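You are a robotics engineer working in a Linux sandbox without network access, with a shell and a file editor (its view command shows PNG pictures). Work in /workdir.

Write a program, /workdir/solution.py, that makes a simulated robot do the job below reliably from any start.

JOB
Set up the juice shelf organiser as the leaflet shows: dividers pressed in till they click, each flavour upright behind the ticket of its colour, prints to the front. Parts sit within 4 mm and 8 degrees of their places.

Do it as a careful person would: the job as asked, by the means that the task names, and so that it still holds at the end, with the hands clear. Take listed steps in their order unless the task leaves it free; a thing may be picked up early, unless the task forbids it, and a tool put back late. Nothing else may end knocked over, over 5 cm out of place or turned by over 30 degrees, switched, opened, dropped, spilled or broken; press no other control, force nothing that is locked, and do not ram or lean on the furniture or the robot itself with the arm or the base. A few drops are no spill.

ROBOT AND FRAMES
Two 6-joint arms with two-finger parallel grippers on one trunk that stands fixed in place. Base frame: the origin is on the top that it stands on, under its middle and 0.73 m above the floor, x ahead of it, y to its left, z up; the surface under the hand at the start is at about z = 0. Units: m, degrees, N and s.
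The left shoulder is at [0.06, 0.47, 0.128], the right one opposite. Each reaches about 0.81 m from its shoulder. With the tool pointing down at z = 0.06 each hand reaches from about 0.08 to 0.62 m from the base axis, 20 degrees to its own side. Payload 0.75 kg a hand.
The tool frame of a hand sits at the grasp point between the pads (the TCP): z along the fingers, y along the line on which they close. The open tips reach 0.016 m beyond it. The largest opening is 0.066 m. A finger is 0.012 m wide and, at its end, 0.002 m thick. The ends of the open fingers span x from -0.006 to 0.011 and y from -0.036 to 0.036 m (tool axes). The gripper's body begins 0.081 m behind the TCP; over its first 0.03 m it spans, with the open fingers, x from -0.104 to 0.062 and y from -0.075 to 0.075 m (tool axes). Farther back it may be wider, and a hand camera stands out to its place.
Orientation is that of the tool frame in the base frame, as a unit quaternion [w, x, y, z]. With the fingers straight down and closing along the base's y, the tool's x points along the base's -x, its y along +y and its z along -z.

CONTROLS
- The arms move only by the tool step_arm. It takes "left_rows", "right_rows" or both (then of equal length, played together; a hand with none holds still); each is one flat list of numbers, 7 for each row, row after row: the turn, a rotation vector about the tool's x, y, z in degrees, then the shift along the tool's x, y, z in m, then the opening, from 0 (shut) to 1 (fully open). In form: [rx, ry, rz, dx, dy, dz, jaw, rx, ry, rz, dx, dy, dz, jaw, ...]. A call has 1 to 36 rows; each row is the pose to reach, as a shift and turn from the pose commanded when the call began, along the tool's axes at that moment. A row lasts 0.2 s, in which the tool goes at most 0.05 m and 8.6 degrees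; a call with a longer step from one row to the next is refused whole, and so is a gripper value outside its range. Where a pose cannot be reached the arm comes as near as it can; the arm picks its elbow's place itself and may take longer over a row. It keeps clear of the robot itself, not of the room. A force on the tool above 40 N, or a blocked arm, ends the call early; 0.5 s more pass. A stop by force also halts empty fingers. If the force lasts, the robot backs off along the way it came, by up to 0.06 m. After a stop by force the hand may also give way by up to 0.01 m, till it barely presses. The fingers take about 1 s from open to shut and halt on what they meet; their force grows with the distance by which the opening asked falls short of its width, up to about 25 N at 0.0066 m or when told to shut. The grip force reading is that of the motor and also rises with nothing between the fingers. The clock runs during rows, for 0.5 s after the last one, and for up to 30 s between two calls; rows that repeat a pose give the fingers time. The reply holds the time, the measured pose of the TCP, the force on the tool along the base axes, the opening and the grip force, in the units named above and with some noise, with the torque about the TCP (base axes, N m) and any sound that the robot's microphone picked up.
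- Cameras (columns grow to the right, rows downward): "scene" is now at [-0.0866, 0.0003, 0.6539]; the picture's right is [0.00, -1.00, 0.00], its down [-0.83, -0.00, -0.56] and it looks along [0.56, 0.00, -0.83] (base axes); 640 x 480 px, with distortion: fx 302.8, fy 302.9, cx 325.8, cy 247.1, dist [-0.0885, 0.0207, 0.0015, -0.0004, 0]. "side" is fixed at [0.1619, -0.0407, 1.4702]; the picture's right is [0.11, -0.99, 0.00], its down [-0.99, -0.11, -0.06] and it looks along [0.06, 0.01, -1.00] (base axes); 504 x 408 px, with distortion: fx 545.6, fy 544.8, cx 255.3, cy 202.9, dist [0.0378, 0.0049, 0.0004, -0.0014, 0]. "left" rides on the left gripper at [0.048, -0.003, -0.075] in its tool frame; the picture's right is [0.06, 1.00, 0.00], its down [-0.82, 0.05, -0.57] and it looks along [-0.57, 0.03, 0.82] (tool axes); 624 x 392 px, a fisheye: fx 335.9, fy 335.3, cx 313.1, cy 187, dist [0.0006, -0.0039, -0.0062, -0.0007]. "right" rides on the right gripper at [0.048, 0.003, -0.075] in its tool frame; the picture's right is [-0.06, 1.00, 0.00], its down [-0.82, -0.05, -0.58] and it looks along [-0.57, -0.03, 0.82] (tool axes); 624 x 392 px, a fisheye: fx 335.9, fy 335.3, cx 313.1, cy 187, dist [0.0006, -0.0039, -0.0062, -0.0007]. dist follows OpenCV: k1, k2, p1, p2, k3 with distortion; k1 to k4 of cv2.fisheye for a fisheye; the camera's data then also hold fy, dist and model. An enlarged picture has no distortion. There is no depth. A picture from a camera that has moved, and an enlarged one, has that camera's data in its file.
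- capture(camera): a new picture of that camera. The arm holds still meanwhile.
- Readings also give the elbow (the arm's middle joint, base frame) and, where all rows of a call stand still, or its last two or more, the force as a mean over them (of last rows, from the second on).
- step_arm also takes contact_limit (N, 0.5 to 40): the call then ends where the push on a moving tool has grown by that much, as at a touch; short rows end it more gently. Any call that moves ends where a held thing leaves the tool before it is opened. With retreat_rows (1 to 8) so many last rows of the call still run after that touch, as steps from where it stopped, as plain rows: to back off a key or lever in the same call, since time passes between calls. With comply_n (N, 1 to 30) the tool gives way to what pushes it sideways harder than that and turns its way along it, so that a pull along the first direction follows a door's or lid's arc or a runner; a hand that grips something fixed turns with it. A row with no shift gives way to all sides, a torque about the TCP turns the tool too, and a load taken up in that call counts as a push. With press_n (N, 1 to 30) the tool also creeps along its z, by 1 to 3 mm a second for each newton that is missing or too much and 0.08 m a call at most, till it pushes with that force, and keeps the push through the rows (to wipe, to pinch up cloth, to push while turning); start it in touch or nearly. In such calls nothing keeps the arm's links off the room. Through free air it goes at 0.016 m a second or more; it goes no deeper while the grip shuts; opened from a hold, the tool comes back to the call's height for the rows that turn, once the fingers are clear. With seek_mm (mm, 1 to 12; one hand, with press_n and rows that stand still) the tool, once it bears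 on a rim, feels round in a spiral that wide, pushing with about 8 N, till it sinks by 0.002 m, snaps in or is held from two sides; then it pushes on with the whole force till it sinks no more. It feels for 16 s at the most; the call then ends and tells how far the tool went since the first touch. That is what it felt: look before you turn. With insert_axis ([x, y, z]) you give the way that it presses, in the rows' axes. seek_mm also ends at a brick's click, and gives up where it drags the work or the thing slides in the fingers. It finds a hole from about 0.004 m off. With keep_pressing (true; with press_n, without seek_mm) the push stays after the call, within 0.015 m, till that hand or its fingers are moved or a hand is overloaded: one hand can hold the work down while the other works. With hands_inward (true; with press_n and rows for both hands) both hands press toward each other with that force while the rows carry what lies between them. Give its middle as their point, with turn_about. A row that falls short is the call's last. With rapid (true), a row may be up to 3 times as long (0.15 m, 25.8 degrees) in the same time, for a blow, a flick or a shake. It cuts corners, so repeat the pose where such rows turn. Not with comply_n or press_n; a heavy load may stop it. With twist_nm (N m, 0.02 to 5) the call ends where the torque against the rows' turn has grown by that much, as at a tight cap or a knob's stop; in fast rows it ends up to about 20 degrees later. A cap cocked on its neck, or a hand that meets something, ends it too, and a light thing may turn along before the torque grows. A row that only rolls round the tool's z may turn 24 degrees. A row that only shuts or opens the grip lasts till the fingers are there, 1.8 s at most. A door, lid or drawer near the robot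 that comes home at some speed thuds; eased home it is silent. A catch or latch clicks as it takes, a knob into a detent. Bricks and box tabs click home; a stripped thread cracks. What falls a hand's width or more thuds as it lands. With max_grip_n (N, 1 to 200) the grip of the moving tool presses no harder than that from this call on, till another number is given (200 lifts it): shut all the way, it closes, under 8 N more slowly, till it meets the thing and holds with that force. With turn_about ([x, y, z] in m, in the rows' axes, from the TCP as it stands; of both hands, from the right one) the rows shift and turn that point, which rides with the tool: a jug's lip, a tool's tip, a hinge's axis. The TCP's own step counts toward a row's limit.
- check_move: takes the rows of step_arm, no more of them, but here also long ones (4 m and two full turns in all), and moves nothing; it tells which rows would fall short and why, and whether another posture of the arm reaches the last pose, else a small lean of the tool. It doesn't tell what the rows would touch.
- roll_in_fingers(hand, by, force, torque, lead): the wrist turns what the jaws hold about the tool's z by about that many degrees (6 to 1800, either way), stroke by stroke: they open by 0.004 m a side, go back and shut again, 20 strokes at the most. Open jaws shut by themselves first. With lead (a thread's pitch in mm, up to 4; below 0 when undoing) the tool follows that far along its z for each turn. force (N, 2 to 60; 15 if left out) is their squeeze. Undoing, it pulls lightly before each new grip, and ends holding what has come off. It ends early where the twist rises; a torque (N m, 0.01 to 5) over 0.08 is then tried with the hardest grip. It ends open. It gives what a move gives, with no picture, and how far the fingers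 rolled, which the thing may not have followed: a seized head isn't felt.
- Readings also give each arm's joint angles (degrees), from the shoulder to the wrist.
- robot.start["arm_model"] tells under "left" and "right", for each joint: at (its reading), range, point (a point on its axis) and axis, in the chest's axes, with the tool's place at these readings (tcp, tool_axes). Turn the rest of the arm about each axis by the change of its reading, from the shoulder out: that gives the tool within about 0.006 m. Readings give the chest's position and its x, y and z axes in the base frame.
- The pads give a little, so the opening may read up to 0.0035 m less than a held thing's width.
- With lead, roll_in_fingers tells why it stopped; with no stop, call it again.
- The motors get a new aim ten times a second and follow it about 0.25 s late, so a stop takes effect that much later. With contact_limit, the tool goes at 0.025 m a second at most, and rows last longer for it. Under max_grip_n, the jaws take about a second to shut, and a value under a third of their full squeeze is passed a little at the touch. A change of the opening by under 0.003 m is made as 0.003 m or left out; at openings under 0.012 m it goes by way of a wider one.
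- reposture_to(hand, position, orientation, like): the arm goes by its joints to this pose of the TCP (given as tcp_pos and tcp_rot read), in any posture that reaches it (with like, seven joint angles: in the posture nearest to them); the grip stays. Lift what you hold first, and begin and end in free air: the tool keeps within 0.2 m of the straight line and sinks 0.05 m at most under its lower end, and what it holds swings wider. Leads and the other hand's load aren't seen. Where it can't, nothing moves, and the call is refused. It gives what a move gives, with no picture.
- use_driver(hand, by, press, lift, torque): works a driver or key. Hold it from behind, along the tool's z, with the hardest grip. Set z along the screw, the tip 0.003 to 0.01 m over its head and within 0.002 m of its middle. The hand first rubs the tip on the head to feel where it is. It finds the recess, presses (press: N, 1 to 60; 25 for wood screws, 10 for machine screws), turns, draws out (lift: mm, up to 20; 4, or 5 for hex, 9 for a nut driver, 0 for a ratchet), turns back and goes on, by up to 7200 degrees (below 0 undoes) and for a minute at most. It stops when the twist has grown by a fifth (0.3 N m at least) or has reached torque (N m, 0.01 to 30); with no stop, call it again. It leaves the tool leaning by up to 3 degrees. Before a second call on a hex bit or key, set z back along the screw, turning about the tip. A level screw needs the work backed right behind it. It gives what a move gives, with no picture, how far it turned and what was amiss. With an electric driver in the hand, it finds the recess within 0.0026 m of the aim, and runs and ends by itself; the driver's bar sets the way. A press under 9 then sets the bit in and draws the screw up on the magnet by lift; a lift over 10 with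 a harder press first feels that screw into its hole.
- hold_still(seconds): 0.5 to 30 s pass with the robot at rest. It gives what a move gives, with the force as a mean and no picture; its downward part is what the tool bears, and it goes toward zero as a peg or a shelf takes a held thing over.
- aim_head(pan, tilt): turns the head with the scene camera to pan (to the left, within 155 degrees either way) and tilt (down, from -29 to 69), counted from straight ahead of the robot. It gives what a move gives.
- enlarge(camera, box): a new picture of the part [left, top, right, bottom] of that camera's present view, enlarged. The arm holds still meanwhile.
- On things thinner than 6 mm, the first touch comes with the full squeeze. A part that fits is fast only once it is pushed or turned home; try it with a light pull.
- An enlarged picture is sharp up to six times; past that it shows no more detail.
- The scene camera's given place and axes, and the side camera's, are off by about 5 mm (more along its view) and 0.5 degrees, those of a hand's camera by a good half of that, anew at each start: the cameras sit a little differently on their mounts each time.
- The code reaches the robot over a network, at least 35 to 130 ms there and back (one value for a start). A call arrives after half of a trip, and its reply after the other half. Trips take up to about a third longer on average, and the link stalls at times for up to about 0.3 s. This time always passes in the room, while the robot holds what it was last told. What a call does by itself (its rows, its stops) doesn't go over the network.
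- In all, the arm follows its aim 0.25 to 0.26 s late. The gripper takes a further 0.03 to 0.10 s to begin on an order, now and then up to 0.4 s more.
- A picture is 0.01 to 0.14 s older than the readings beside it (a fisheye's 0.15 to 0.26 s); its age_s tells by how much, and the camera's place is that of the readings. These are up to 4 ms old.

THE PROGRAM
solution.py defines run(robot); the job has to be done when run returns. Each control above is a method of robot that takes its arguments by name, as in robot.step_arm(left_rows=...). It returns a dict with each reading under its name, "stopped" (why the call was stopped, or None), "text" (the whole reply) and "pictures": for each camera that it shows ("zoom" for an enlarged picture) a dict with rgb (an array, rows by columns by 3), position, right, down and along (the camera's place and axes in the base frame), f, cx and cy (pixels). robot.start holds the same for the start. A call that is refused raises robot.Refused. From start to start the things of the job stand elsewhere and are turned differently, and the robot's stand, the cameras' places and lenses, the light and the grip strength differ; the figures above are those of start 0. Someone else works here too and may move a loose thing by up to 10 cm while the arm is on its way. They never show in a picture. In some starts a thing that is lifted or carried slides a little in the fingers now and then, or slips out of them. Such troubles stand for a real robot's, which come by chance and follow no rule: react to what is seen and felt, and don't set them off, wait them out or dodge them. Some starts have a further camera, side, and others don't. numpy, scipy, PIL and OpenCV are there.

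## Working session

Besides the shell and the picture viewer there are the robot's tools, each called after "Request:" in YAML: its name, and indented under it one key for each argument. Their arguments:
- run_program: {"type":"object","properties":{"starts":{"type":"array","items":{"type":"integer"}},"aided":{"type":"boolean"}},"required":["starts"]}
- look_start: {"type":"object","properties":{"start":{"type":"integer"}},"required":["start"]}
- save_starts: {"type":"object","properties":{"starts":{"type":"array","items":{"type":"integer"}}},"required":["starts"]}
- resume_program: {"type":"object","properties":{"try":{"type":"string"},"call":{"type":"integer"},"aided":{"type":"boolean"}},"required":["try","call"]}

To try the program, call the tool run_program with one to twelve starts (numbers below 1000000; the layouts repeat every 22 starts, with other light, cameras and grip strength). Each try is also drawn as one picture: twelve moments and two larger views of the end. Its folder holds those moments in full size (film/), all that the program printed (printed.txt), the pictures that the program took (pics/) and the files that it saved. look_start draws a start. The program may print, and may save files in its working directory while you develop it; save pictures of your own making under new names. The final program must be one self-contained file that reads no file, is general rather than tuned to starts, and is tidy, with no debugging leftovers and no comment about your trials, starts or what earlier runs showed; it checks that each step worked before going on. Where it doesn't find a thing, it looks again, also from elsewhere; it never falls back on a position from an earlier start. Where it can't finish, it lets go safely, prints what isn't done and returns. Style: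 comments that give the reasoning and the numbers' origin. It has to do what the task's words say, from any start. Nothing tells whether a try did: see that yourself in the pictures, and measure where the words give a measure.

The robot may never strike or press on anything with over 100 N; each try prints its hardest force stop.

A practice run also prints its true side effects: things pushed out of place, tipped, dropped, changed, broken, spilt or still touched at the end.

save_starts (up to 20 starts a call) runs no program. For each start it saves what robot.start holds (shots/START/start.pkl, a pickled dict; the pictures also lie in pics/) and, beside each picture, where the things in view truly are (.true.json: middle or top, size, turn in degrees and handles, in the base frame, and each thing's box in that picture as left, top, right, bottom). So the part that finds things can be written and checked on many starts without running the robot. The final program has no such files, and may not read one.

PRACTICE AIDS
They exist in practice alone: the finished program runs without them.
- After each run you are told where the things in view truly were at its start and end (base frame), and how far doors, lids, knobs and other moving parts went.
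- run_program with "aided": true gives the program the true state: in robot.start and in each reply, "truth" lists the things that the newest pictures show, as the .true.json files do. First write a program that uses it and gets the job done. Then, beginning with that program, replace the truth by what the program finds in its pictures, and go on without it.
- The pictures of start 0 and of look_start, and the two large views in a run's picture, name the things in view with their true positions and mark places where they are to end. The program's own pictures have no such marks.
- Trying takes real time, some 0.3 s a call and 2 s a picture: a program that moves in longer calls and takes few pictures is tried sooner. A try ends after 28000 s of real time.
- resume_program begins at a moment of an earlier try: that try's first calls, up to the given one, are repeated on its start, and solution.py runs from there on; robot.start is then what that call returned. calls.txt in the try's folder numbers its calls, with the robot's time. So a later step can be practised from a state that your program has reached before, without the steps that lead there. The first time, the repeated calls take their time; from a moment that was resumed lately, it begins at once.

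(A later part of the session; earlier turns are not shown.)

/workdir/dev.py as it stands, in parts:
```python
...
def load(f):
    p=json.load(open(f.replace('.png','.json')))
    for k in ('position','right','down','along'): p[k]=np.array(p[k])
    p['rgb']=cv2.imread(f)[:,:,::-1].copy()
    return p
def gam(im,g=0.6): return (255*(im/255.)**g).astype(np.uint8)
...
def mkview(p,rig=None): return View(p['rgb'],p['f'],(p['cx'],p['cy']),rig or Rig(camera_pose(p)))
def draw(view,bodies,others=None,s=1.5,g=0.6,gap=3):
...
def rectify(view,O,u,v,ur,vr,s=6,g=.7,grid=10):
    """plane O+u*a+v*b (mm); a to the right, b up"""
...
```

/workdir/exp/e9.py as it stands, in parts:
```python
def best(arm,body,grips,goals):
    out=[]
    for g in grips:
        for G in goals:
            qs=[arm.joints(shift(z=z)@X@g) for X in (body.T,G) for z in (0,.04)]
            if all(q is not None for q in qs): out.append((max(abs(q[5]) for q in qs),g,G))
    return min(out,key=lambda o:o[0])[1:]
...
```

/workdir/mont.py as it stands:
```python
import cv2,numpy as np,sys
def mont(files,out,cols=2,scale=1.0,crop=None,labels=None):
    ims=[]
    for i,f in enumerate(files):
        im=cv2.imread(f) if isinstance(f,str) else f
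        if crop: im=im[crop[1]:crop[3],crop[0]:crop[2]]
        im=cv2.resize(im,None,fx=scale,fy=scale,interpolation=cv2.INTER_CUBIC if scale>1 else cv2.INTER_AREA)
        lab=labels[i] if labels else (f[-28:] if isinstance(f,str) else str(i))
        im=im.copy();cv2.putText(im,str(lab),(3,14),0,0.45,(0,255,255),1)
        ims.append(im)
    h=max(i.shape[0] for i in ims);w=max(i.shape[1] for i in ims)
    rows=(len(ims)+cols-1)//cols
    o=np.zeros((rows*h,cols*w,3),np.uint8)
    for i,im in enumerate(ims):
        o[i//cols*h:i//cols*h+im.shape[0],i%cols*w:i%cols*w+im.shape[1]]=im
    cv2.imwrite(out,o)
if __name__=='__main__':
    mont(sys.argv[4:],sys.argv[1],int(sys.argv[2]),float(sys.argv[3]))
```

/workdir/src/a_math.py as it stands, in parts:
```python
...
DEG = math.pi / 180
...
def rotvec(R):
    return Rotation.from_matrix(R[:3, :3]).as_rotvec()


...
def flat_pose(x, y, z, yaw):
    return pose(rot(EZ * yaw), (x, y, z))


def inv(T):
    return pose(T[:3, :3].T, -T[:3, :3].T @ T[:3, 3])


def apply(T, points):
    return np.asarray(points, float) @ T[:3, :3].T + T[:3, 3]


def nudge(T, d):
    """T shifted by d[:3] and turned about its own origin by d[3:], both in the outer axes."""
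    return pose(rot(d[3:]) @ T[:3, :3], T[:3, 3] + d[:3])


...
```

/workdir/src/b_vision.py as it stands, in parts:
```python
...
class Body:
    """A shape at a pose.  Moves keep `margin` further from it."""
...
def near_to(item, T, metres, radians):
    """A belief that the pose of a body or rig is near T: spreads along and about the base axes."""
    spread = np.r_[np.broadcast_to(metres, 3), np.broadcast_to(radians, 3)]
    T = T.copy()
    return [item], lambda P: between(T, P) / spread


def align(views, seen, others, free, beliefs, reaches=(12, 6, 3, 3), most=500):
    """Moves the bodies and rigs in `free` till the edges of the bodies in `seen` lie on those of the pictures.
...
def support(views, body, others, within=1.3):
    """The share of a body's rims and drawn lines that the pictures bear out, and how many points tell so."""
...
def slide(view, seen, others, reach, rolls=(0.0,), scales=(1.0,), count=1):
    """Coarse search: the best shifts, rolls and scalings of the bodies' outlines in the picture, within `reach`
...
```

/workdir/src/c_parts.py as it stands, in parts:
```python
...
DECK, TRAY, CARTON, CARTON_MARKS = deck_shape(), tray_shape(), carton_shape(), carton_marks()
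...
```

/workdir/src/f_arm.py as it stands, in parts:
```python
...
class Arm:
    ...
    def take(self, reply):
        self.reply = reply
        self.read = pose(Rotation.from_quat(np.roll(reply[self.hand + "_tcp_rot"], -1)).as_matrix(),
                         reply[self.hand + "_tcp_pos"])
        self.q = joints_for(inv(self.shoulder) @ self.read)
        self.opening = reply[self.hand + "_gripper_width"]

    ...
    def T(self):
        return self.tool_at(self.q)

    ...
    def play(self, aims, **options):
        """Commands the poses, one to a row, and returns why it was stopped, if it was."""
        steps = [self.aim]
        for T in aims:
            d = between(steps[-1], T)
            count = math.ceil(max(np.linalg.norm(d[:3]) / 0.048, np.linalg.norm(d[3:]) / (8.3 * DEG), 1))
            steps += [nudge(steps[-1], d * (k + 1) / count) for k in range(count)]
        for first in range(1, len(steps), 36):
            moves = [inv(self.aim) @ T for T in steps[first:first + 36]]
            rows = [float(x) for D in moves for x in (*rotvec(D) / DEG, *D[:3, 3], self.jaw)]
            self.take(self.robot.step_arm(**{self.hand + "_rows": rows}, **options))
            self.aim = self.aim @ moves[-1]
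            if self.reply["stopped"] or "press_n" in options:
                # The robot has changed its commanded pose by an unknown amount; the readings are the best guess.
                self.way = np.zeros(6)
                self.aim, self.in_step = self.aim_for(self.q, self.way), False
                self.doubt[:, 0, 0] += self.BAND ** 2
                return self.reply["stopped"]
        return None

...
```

Request:
run_program:
  starts: [20,42]
  aided: true

```text
start 20: the program crashed; ended at 148 s after 67 calls; force stops 0; side effects: none; picture: runs/015_start20/film.png
truly, at the start (base frame, m): lane deck middle [0.237, -0.007, 0.008], turned 95.0 degrees; back stop middle [0.436, 0.126, 0.018], turned 121.0 degrees; back stop middle [0.267, 0.182, 0.044], turned 110.0 degrees; back stop middle [0.268, 0.295, 0.044], turned 116.0 degrees; guava shelf ticket middle [0.215, 0.23, 0.031], turned -90.0 degrees; litchi shelf ticket middle [0.215, 0.38, 0.031], turned -90.0 degrees; orange shelf ticket middle [0.215, 0.305, 0.031], turned -90.0 degrees; guava drink carton middle [0.269, -0.337, 0.068], turned -48.0 degrees; litchi drink carton middle [0.178, -0.321, 0.068], turned -125.0 degrees; orange drink carton middle [0.18, -0.234, 0.068], turned 30.0 degrees; guava drink carton middle [0.383, -0.392, 0.068], turned 124.0 degrees; litchi drink carton middle [0.287, -0.221, 0.068], turned -42.0 degrees; orange drink carton middle [0.465, -0.376, 0.068], turned -155.0 degrees; lane divider middle [0.385, 0.41, 0.034], turned -90.0 degrees; lane divider middle [0.385, 0.374, 0.034], turned -90.0 degrees; lane divider middle [0.385, 0.338, 0.034], turned -90.0 degrees
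truly, at the end (base frame, m): lane deck middle [0.237, -0.007, 0.008], turned 95.0 degrees; back stop middle [0.436, 0.126, 0.018], turned 121.0 degrees; back stop middle [0.267, 0.182, 0.044], turned 110.0 degrees; back stop middle [0.268, 0.295, 0.044], turned 116.0 degrees; guava shelf ticket middle [0.298, 0.064, 0.027], turned 95.0 degrees; litchi shelf ticket middle [0.215, 0.38, 0.031], turned -90.0 degrees; orange shelf ticket middle [0.215, 0.305, 0.031], turned -90.0 degrees; guava drink carton middle [0.269, -0.337, 0.068], turned -48.0 degrees; litchi drink carton middle [0.178, -0.321, 0.068], turned -125.0 degrees; orange drink carton middle [0.18, -0.234, 0.068], turned 30.0 degrees; guava drink carton middle [0.383, -0.392, 0.068], turned 124.0 degrees; litchi drink carton middle [0.287, -0.221, 0.068], turned -42.0 degrees; orange drink carton middle [0.465, -0.376, 0.068], turned -155.0 degrees; lane divider middle [0.385, 0.41, 0.034], turned -90.0 degrees; lane divider middle [0.385, 0.374, 0.034], turned -90.0 degrees; lane divider middle [0.385, 0.338, 0.034], turned -90.0 degrees
-0.07  0.58  0.21  0.05 -0.01 -0.34] F [-1.1, -0.2, -0.3] w 0.02 0.1  []
shut [-0.15  0.45  0.34 -0.03  0.07 -0.18] F [-0.92, -0.04, -0.17] w 0.0029 32.5  []
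lifted [ 0.69  0.39 29.57 -0.25 -0.12 -0.09] F [1.4, -2.8, 0.1] w 0.0029 32.7  []
look 0.96 rig [ 0.   -0.    0.37  0.04  0.    0.  ] flat [-0.15  0.48 -0.05]
inhand 0.95 [-0.01 -0.04  0.88 -0.17  0.11 -0.12] inhand [ 0.08  0.08 -0.89  0.12 -0.16  0.12]
z 13 [ 0.45 -0.35 13.16  0.11  0.03  0.08] F [4.9, -6.5, 0.9] w 0.0029 33.1  []
z 0 [-0.73 -0.01  1.7  -0.18 -0.04  0.07] F [1.8, -6.3, 1.5] w 0.0029 33.7  []
z -6 [-1.04 -0.03 -4.1  -0.16 -0.06 -0.02] F [1.1, -2.7, 3.0] w 0.0029 33.3  []
z -12 [-0.58 -0.5  -4.21 -0.47 -0.25 -0.01] F [-1.8, 1.5, 8.2] w 0.0029 32.6  []
z -18 [-0.52 -0.55 -4.42 -0.85 -0.53  0.02] F [-1.3, 1.1, 14.0] w 0.0029 32.6  []
[[-0.94  0.35  0.    0.12]
 [-0.35 -0.94  0.   -0.05]
 [ 0.    0.    1.    0.01]
 [ 0.    0.    0.    1.  ]]
look 0.87 rig [-0.    0.    1.45 -0.24  0.03  0.  ] flat [ 0.54 -0.54  0.09]
body 0.94 [-0.09 -0.04  0.09 -0.03  0.15  0.26]
at [-3.72  8.6   8.48 -0.45 -0.1  -0.27] F [-1.95, 2.61, 0.6] w 0.0198 0.0  []
Traceback (most recent call last):
  File "solution.py", line 1702, in run
    pick(W,L,b,[g],.02,200,W.tray); hover(W,L,goal(0,36,5.5),.018); push(W,L,goal(0,36,5.5),(15,2,-4,-10,-16)); done(L,b,goal(0,36,5.5),.02)
    ~~~~^^^^^^^^^^^^^^^^^^^^^^^^^^
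  File "solution.py", line 1661, in pick
    arm.fingers(0,newtons); show(arm,'shut',T)
    ~~~~~~~~~~~^^^^^^^^^^^
  File "solution.py", line 1343, in fingers
    self.play([self.aim] * 2, max_grip_n=newtons)
    ~~~~~~~~~^^^^^^^^^^^^^^^^^^^^^^^^^^^^^^^^^^^^
  File "solution.py", line 1276, in play
    d = between(steps[-1], T)
  File "solution.py", line 68, in between
    return np.r_[B[:3, 3] - A[:3, 3], rotvec(B[:3, :3] @ A[:3, :3].T)]
                                      ~~~~~~^^^^^^^^^^^^^^^^^^^^^^^^^
  File "solution.py", line 30, in rotvec
    return Rotation.from_matrix(R[:3, :3]).as_rotvec()
           ~~~~~~~~~~~~~~~~~~~~^^^^^^^^^^^
  File "scipy/spatial/transform/_rotation.pyx", line 1143, in scipy.spatial.transform._rotation.Rotation.from_matrix
ValueError: Non-positive determinant (left-handed or null coordinate frame) in rotation matrix 0: [[0. 0. 0.]
 [0. 0. 0.]
 [0. 0. 0.]].

start 42: the program crashed; ended at 183 s after 84 calls; force stops 0; side effects: lane guava is still touched; picture: runs/015_start42/film.png
truly, at the start (base frame, m): lane deck middle [0.237, -0.007, 0.008], turned 95.0 degrees; back stop middle [0.436, 0.126, 0.018], turned 121.0 degrees; back stop middle [0.267, 0.182, 0.044], turned 110.0 degrees; back stop middle [0.268, 0.295, 0.044], turned 116.0 degrees; guava shelf ticket middle [0.215, 0.23, 0.031], turned -90.0 degrees; litchi shelf ticket middle [0.215, 0.38, 0.031], turned -90.0 degrees; orange shelf ticket middle [0.215, 0.305, 0.031], turned -90.0 degrees; guava drink carton middle [0.269, -0.337, 0.068], turned -48.0 degrees; litchi drink carton middle [0.178, -0.321, 0.068], turned -125.0 degrees; orange drink carton middle [0.18, -0.234, 0.068], turned 30.0 degrees; guava drink carton middle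 [0.383, -0.392, 0.068], turned 124.0 degrees; litchi drink carton middle [0.287, -0.221, 0.068], turned -42.0 degrees; orange drink carton middle [0.465, -0.376, 0.068], turned -155.0 degrees; lane divider middle [0.385, 0.41, 0.034], turned -90.0 degrees; lane divider middle [0.385, 0.374, 0.034], turned -90.0 degrees; lane divider middle [0.385, 0.338, 0.034], turned -90.0 degrees
truly, at the end (base frame, m): lane deck middle [0.237, -0.007, 0.008], turned 95.0 degrees; back stop middle [0.436, 0.126, 0.018], turned 121.0 degrees; back stop middle [0.267, 0.182, 0.044], turned 110.0 degrees; back stop middle [0.268, 0.295, 0.044], turned 116.0 degrees; guava shelf ticket middle [0.215, 0.23, 0.031], turned -90.0 degrees; litchi shelf ticket middle [0.215, 0.38, 0.031], turned -90.0 degrees; orange shelf ticket middle [0.215, 0.305, 0.031], turned -90.0 degrees; guava drink carton middle [0.288, -0.066, 0.09], turned -85.0 degrees; litchi drink carton middle [0.178, -0.321, 0.068], turned -125.0 degrees; orange drink carton middle [0.18, -0.234, 0.068], turned 30.0 degrees; guava drink carton middle [0.383, -0.392, 0.068], turned 124.0 degrees; litchi drink carton middle [0.247, -0.071, 0.076], turned -85.0 degrees; orange drink carton middle [0.465, -0.376, 0.068], turned -155.0 degrees; lane divider middle [0.385, 0.41, 0.034], turned -90.0 degrees; lane divider middle [0.385, 0.374, 0.034], turned -90.0 degrees; lane divider middle [0.385, 0.338, 0.034], turned -90.0 degrees
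.04] F [-0.6, -1.0, -1.1] w 0.0659 0.0  []
shut [ 0.07 -0.15  0.29 -0.    0.05  0.04] F [0.6, 0.58, 0.07] w 0.0443 9.1  []
lifted [-1.09 -1.37 27.29 -0.44  0.25  0.11] F [1.6, 1.0, -2.6] w 0.0443 8.7  []
look 0.97 rig [-0.    0.   -0.67 -0.04 -0.05  0.  ] flat [ 1.52 -0.92  0.01]
inhand 0.37 [ 0.32  0.09 -1.8  -0.04  0.15  0.33] inhand [-0.63  0.13  1.81  0.03  0.15 -0.33]
z 13 [ 0.12  0.26 13.04  0.17 -0.08 -0.12] F [1.0, 2.4, -0.2] w 0.0443 8.9  []
z 0 [ 0.4  -0.16  0.66  0.06 -0.2   0.08] F [0.2, 1.4, -1.5] w 0.0443 9.3  []
z -6 [ 0.4   1.53 -1.43  0.52 -0.19 -0.05] F [1.5, 6.2, 9.2] w 0.0445 9.0  []
z -10 [ 1.02  2.02 -3.94  0.88 -0.63  0.17] F [0.3, 0.5, 2.6] w 0.0443 9.1  []
look 0.98 rig [-0.   -0.    0.27 -0.09  0.03 -0.  ] flat [1.8  0.62 0.02]
body 0.33 [ 0.77 -0.16  0.    0.16 -0.1  -0.62]
at [-0.22  0.19 -0.34 -0.    0.24  0.08] F [1.9, 1.1, 0.7] w 0.0645 0.1  []
shut [-0.12 -0.11 -0.34 -0.07  0.09  0.19] F [1.12, 0.66, 0.47] w 0.0443 5.1  []
lifted [-1.24 -1.42 28.77 -0.06  0.46  0.16] F [1.5, 2.1, -2.2] w 0.0443 5.7  []
look 0.93 rig [-0.   -0.   -1.27 -0.12 -0.02  0.  ] flat [0.44 1.48 0.04]
inhand 0.30 [-1.25  1.19  0.32  0.55  0.57  0.22] inhand [ 0.13  0.16 -0.28 -0.6   0.51 -0.22]
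Traceback (most recent call last):
  File "solution.py", line 1710, in run
    pick(W,R,b,[g],.064,n,W.board); hover(W,R,goal(-66,y,16)@F,.015); push(W,R,goal(-66,y,16)@F,(13,0,-6,-10)); done(R,b,goal(-66,y,16)@F,.054)
                                                                      ~~~~^^^^^^^^^^^^^^^^^^^^^^^^^^^^^^^^^^^^
  File "solution.py", line 1678, in push
    if z>10: arm.settle(T)
             ~~~~~~~~~~^^^
  File "solution.py", line 1339, in settle
    self.follow([q], speed=0.05)
    ~~~~~~~~~~~^^^^^^^^^^^^^^^^^
  File "solution.py", line 1313, in follow
    stopped = self.play(aims, **options)
  File "solution.py", line 1282, in play
    self.take(self.robot.step_arm(**{self.hand + "_rows": rows}, **options))
              ~~~~~~~~~~~~~~~~~~~^^^^^^^^^^^^^^^^^^^^^^^^^^^^^^^^^^^^^^^^^^
Refused: row 1 steps farther than a row can; nothing moved
```

```bash
cd /workdir && python3 - <<'E'
s=open('/workdir/src/f_arm.py').read()
s=s.replace("""            moves = [inv(self.aim) @ T for T in steps[first:first + 36]]
            rows = [float(x) for D in moves for x in (*rotvec(D) / DEG, *D[:3, 3], self.jaw)]
            self.take(self.robot.step_arm(**{self.hand + "_rows": rows}, **options))
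            self.aim = self.aim @ moves[-1]
""","""            moves = [inv(self.aim) @ T for T in steps[first:first + 36]]
            rows = [float(x) for D in moves for x in (*rotvec(D) / DEG, *D[:3, 3], self.jaw)]
            self.take(self.robot.step_arm(**{self.hand + "_rows": rows}, **options))
            self.aim = steps[first + len(moves) - 1]
""")
s=s.replace("""            steps += [nudge(steps[-1], d * (k + 1) / count) for k in range(count)]
""","""            steps += [nudge(T, d * (k + 1 - count) / count) for k in range(count)]
""")
open('/workdir/src/f_arm.py','w').write(s)
E
./py - <<'E'
from dev import *
F=sorted(glob.glob('runs/015_start42/pics/*zoom.png'))[-12:]
F=[F[i] for i in (0,1,3,4,5,6,7,10)]
mont([cv2.resize(gam(cv2.imread(f)),(480,480 if cv2.imread(f).shape[0]==624 else 360)) if cv2.imread(f).shape[0]==624 else cv2.copyMakeBorder(cv2.resize(gam(cv2.imread(f)),(480,360)),60,60,0,0,0) for f in F],'v/a.png',4,1)
E
cat runs/015_start42/printed.txt | head -5;  cat runs/015_start20/printed.txt | head -3
```

```text
look 0.92 rig [-0.01 -0.   -0.03  0.    0.   -0.  ] flat [ 2.28  1.93 -0.15]
body 0.36 [ 1.17 -0.91 -0.12  0.1  -0.03 -0.69]
at [-0.12 -0.35  0.18 -0.    0.05  0.04] F [-0.6, -1.0, -1.1] w 0.0659 0.0  []
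shut [ 0.07 -0.15  0.29 -0.    0.05  0.04] F [0.6, 0.58, 0.07] w 0.0443 9.1  []
lifted [-1.09 -1.37 27.29 -0.44  0.25  0.11] F [1.6, 1.0, -2.6] w 0.0443 8.7  []
look 0.83 rig [-0.   -0.    0.39 -0.01  0.23  0.  ] flat [ 1.03  0.49 -0.01]
body 0.93 [ 0.18  0.23  0.   -0.04  0.01 -0.05]
at [-0.07  0.58  0.21  0.05 -0.01 -0.34] F [-1.1, -0.2, -0.3] w 0.02 0.1  []
```

View /workdir/v/a.png

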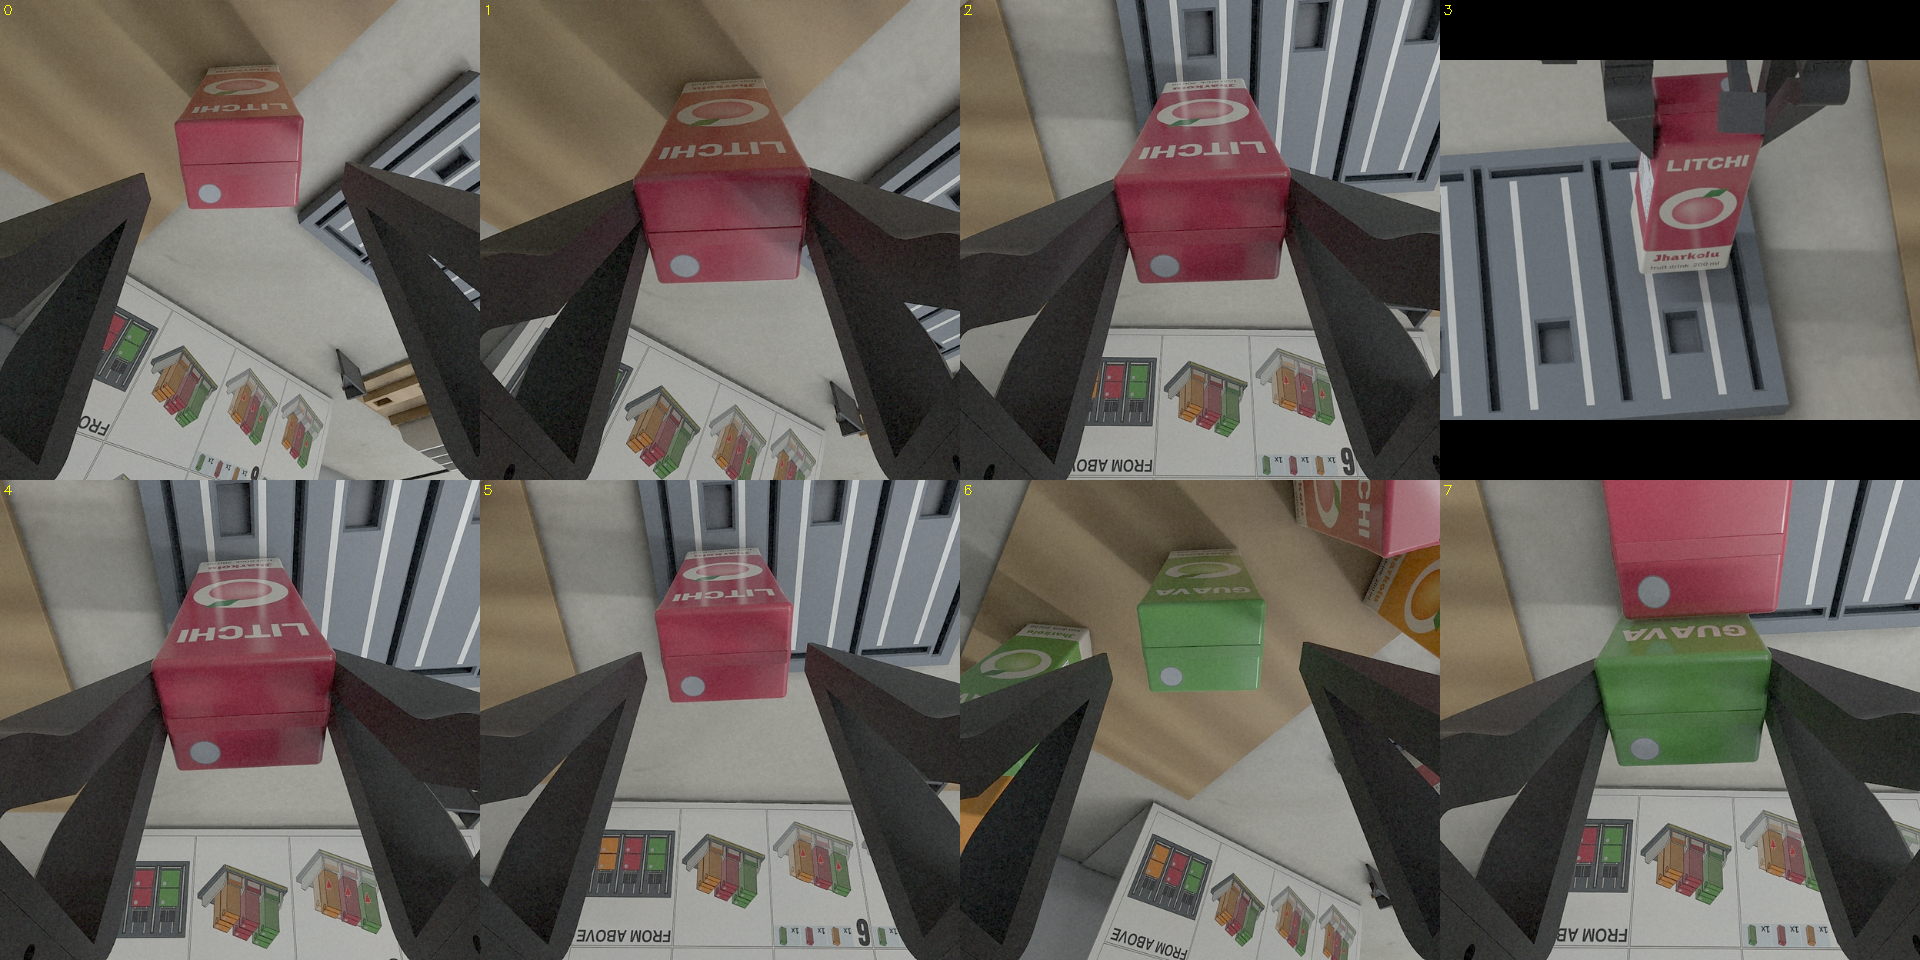

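```bash
cd /workdir && cat > exp/m11.py <<'E'
from dev import *
F=sorted(glob.glob('runs/015_start42/pics/*zoom.png'))[-12:]
Z=[load(f) for f in F]
out=[];fits=[]
for i,(x,y,z,yaw) in ((0,(.287,-.221,.008,-42)),(6,(.247,-.071,.016,-85)),(7,(.269,-.337,.008,-48))):
    v=mkview(Z[i]); best=[]
    b0=Body(CARTON,flat_pose(x,y,z,yaw*DEG))
    for cam in slide(v,[b0],[],120,np.radians([-4,-2,0,2,4]),(.88,.92,.96,1,1.04,1.08,1.12),6):
        b=Body(CARTON,v.T@inv(cam)@b0.T)
        align([v],[b],[],[b],[near_to(b,b.T,.01,5*DEG)],(12,8,6,4,3,3))
        best.append((support([v],b,[],2)[0],b))
    s,b=max(best,key=lambda f:f[0]); print(s,[round(f[0],2) for f in best]); fits.append((v,b))
    out.append(draw(v,[b],s=2,gap=5)[100:650,350:900])
    out.append(cv2.resize(rectify(v,apply(b.T,(0,0,.12)),b.T[:3,0],b.T[:3,1],(-27,28),(-27,28),s=10,grid=5),(550,550)))
pickle.dump([(v.rgb,v.f,v.centre,v.T,b.T) for v,b in fits],open('exp/cart.pkl','wb'))
mont(out[::2]+out[1::2],'v/a.png',3,1)
E
./py exp/m11.py
```

```text
0.898006899554106 [0.9, 0.56, 0.54, 0.5, 0.52, 0.48]
0.7143085174017488 [0.71, 0.57, 0.55, 0.57, 0.52, 0.52]
0.8668615087916892 [0.87, 0.58, 0.57, 0.56, 0.52, 0.46]
```

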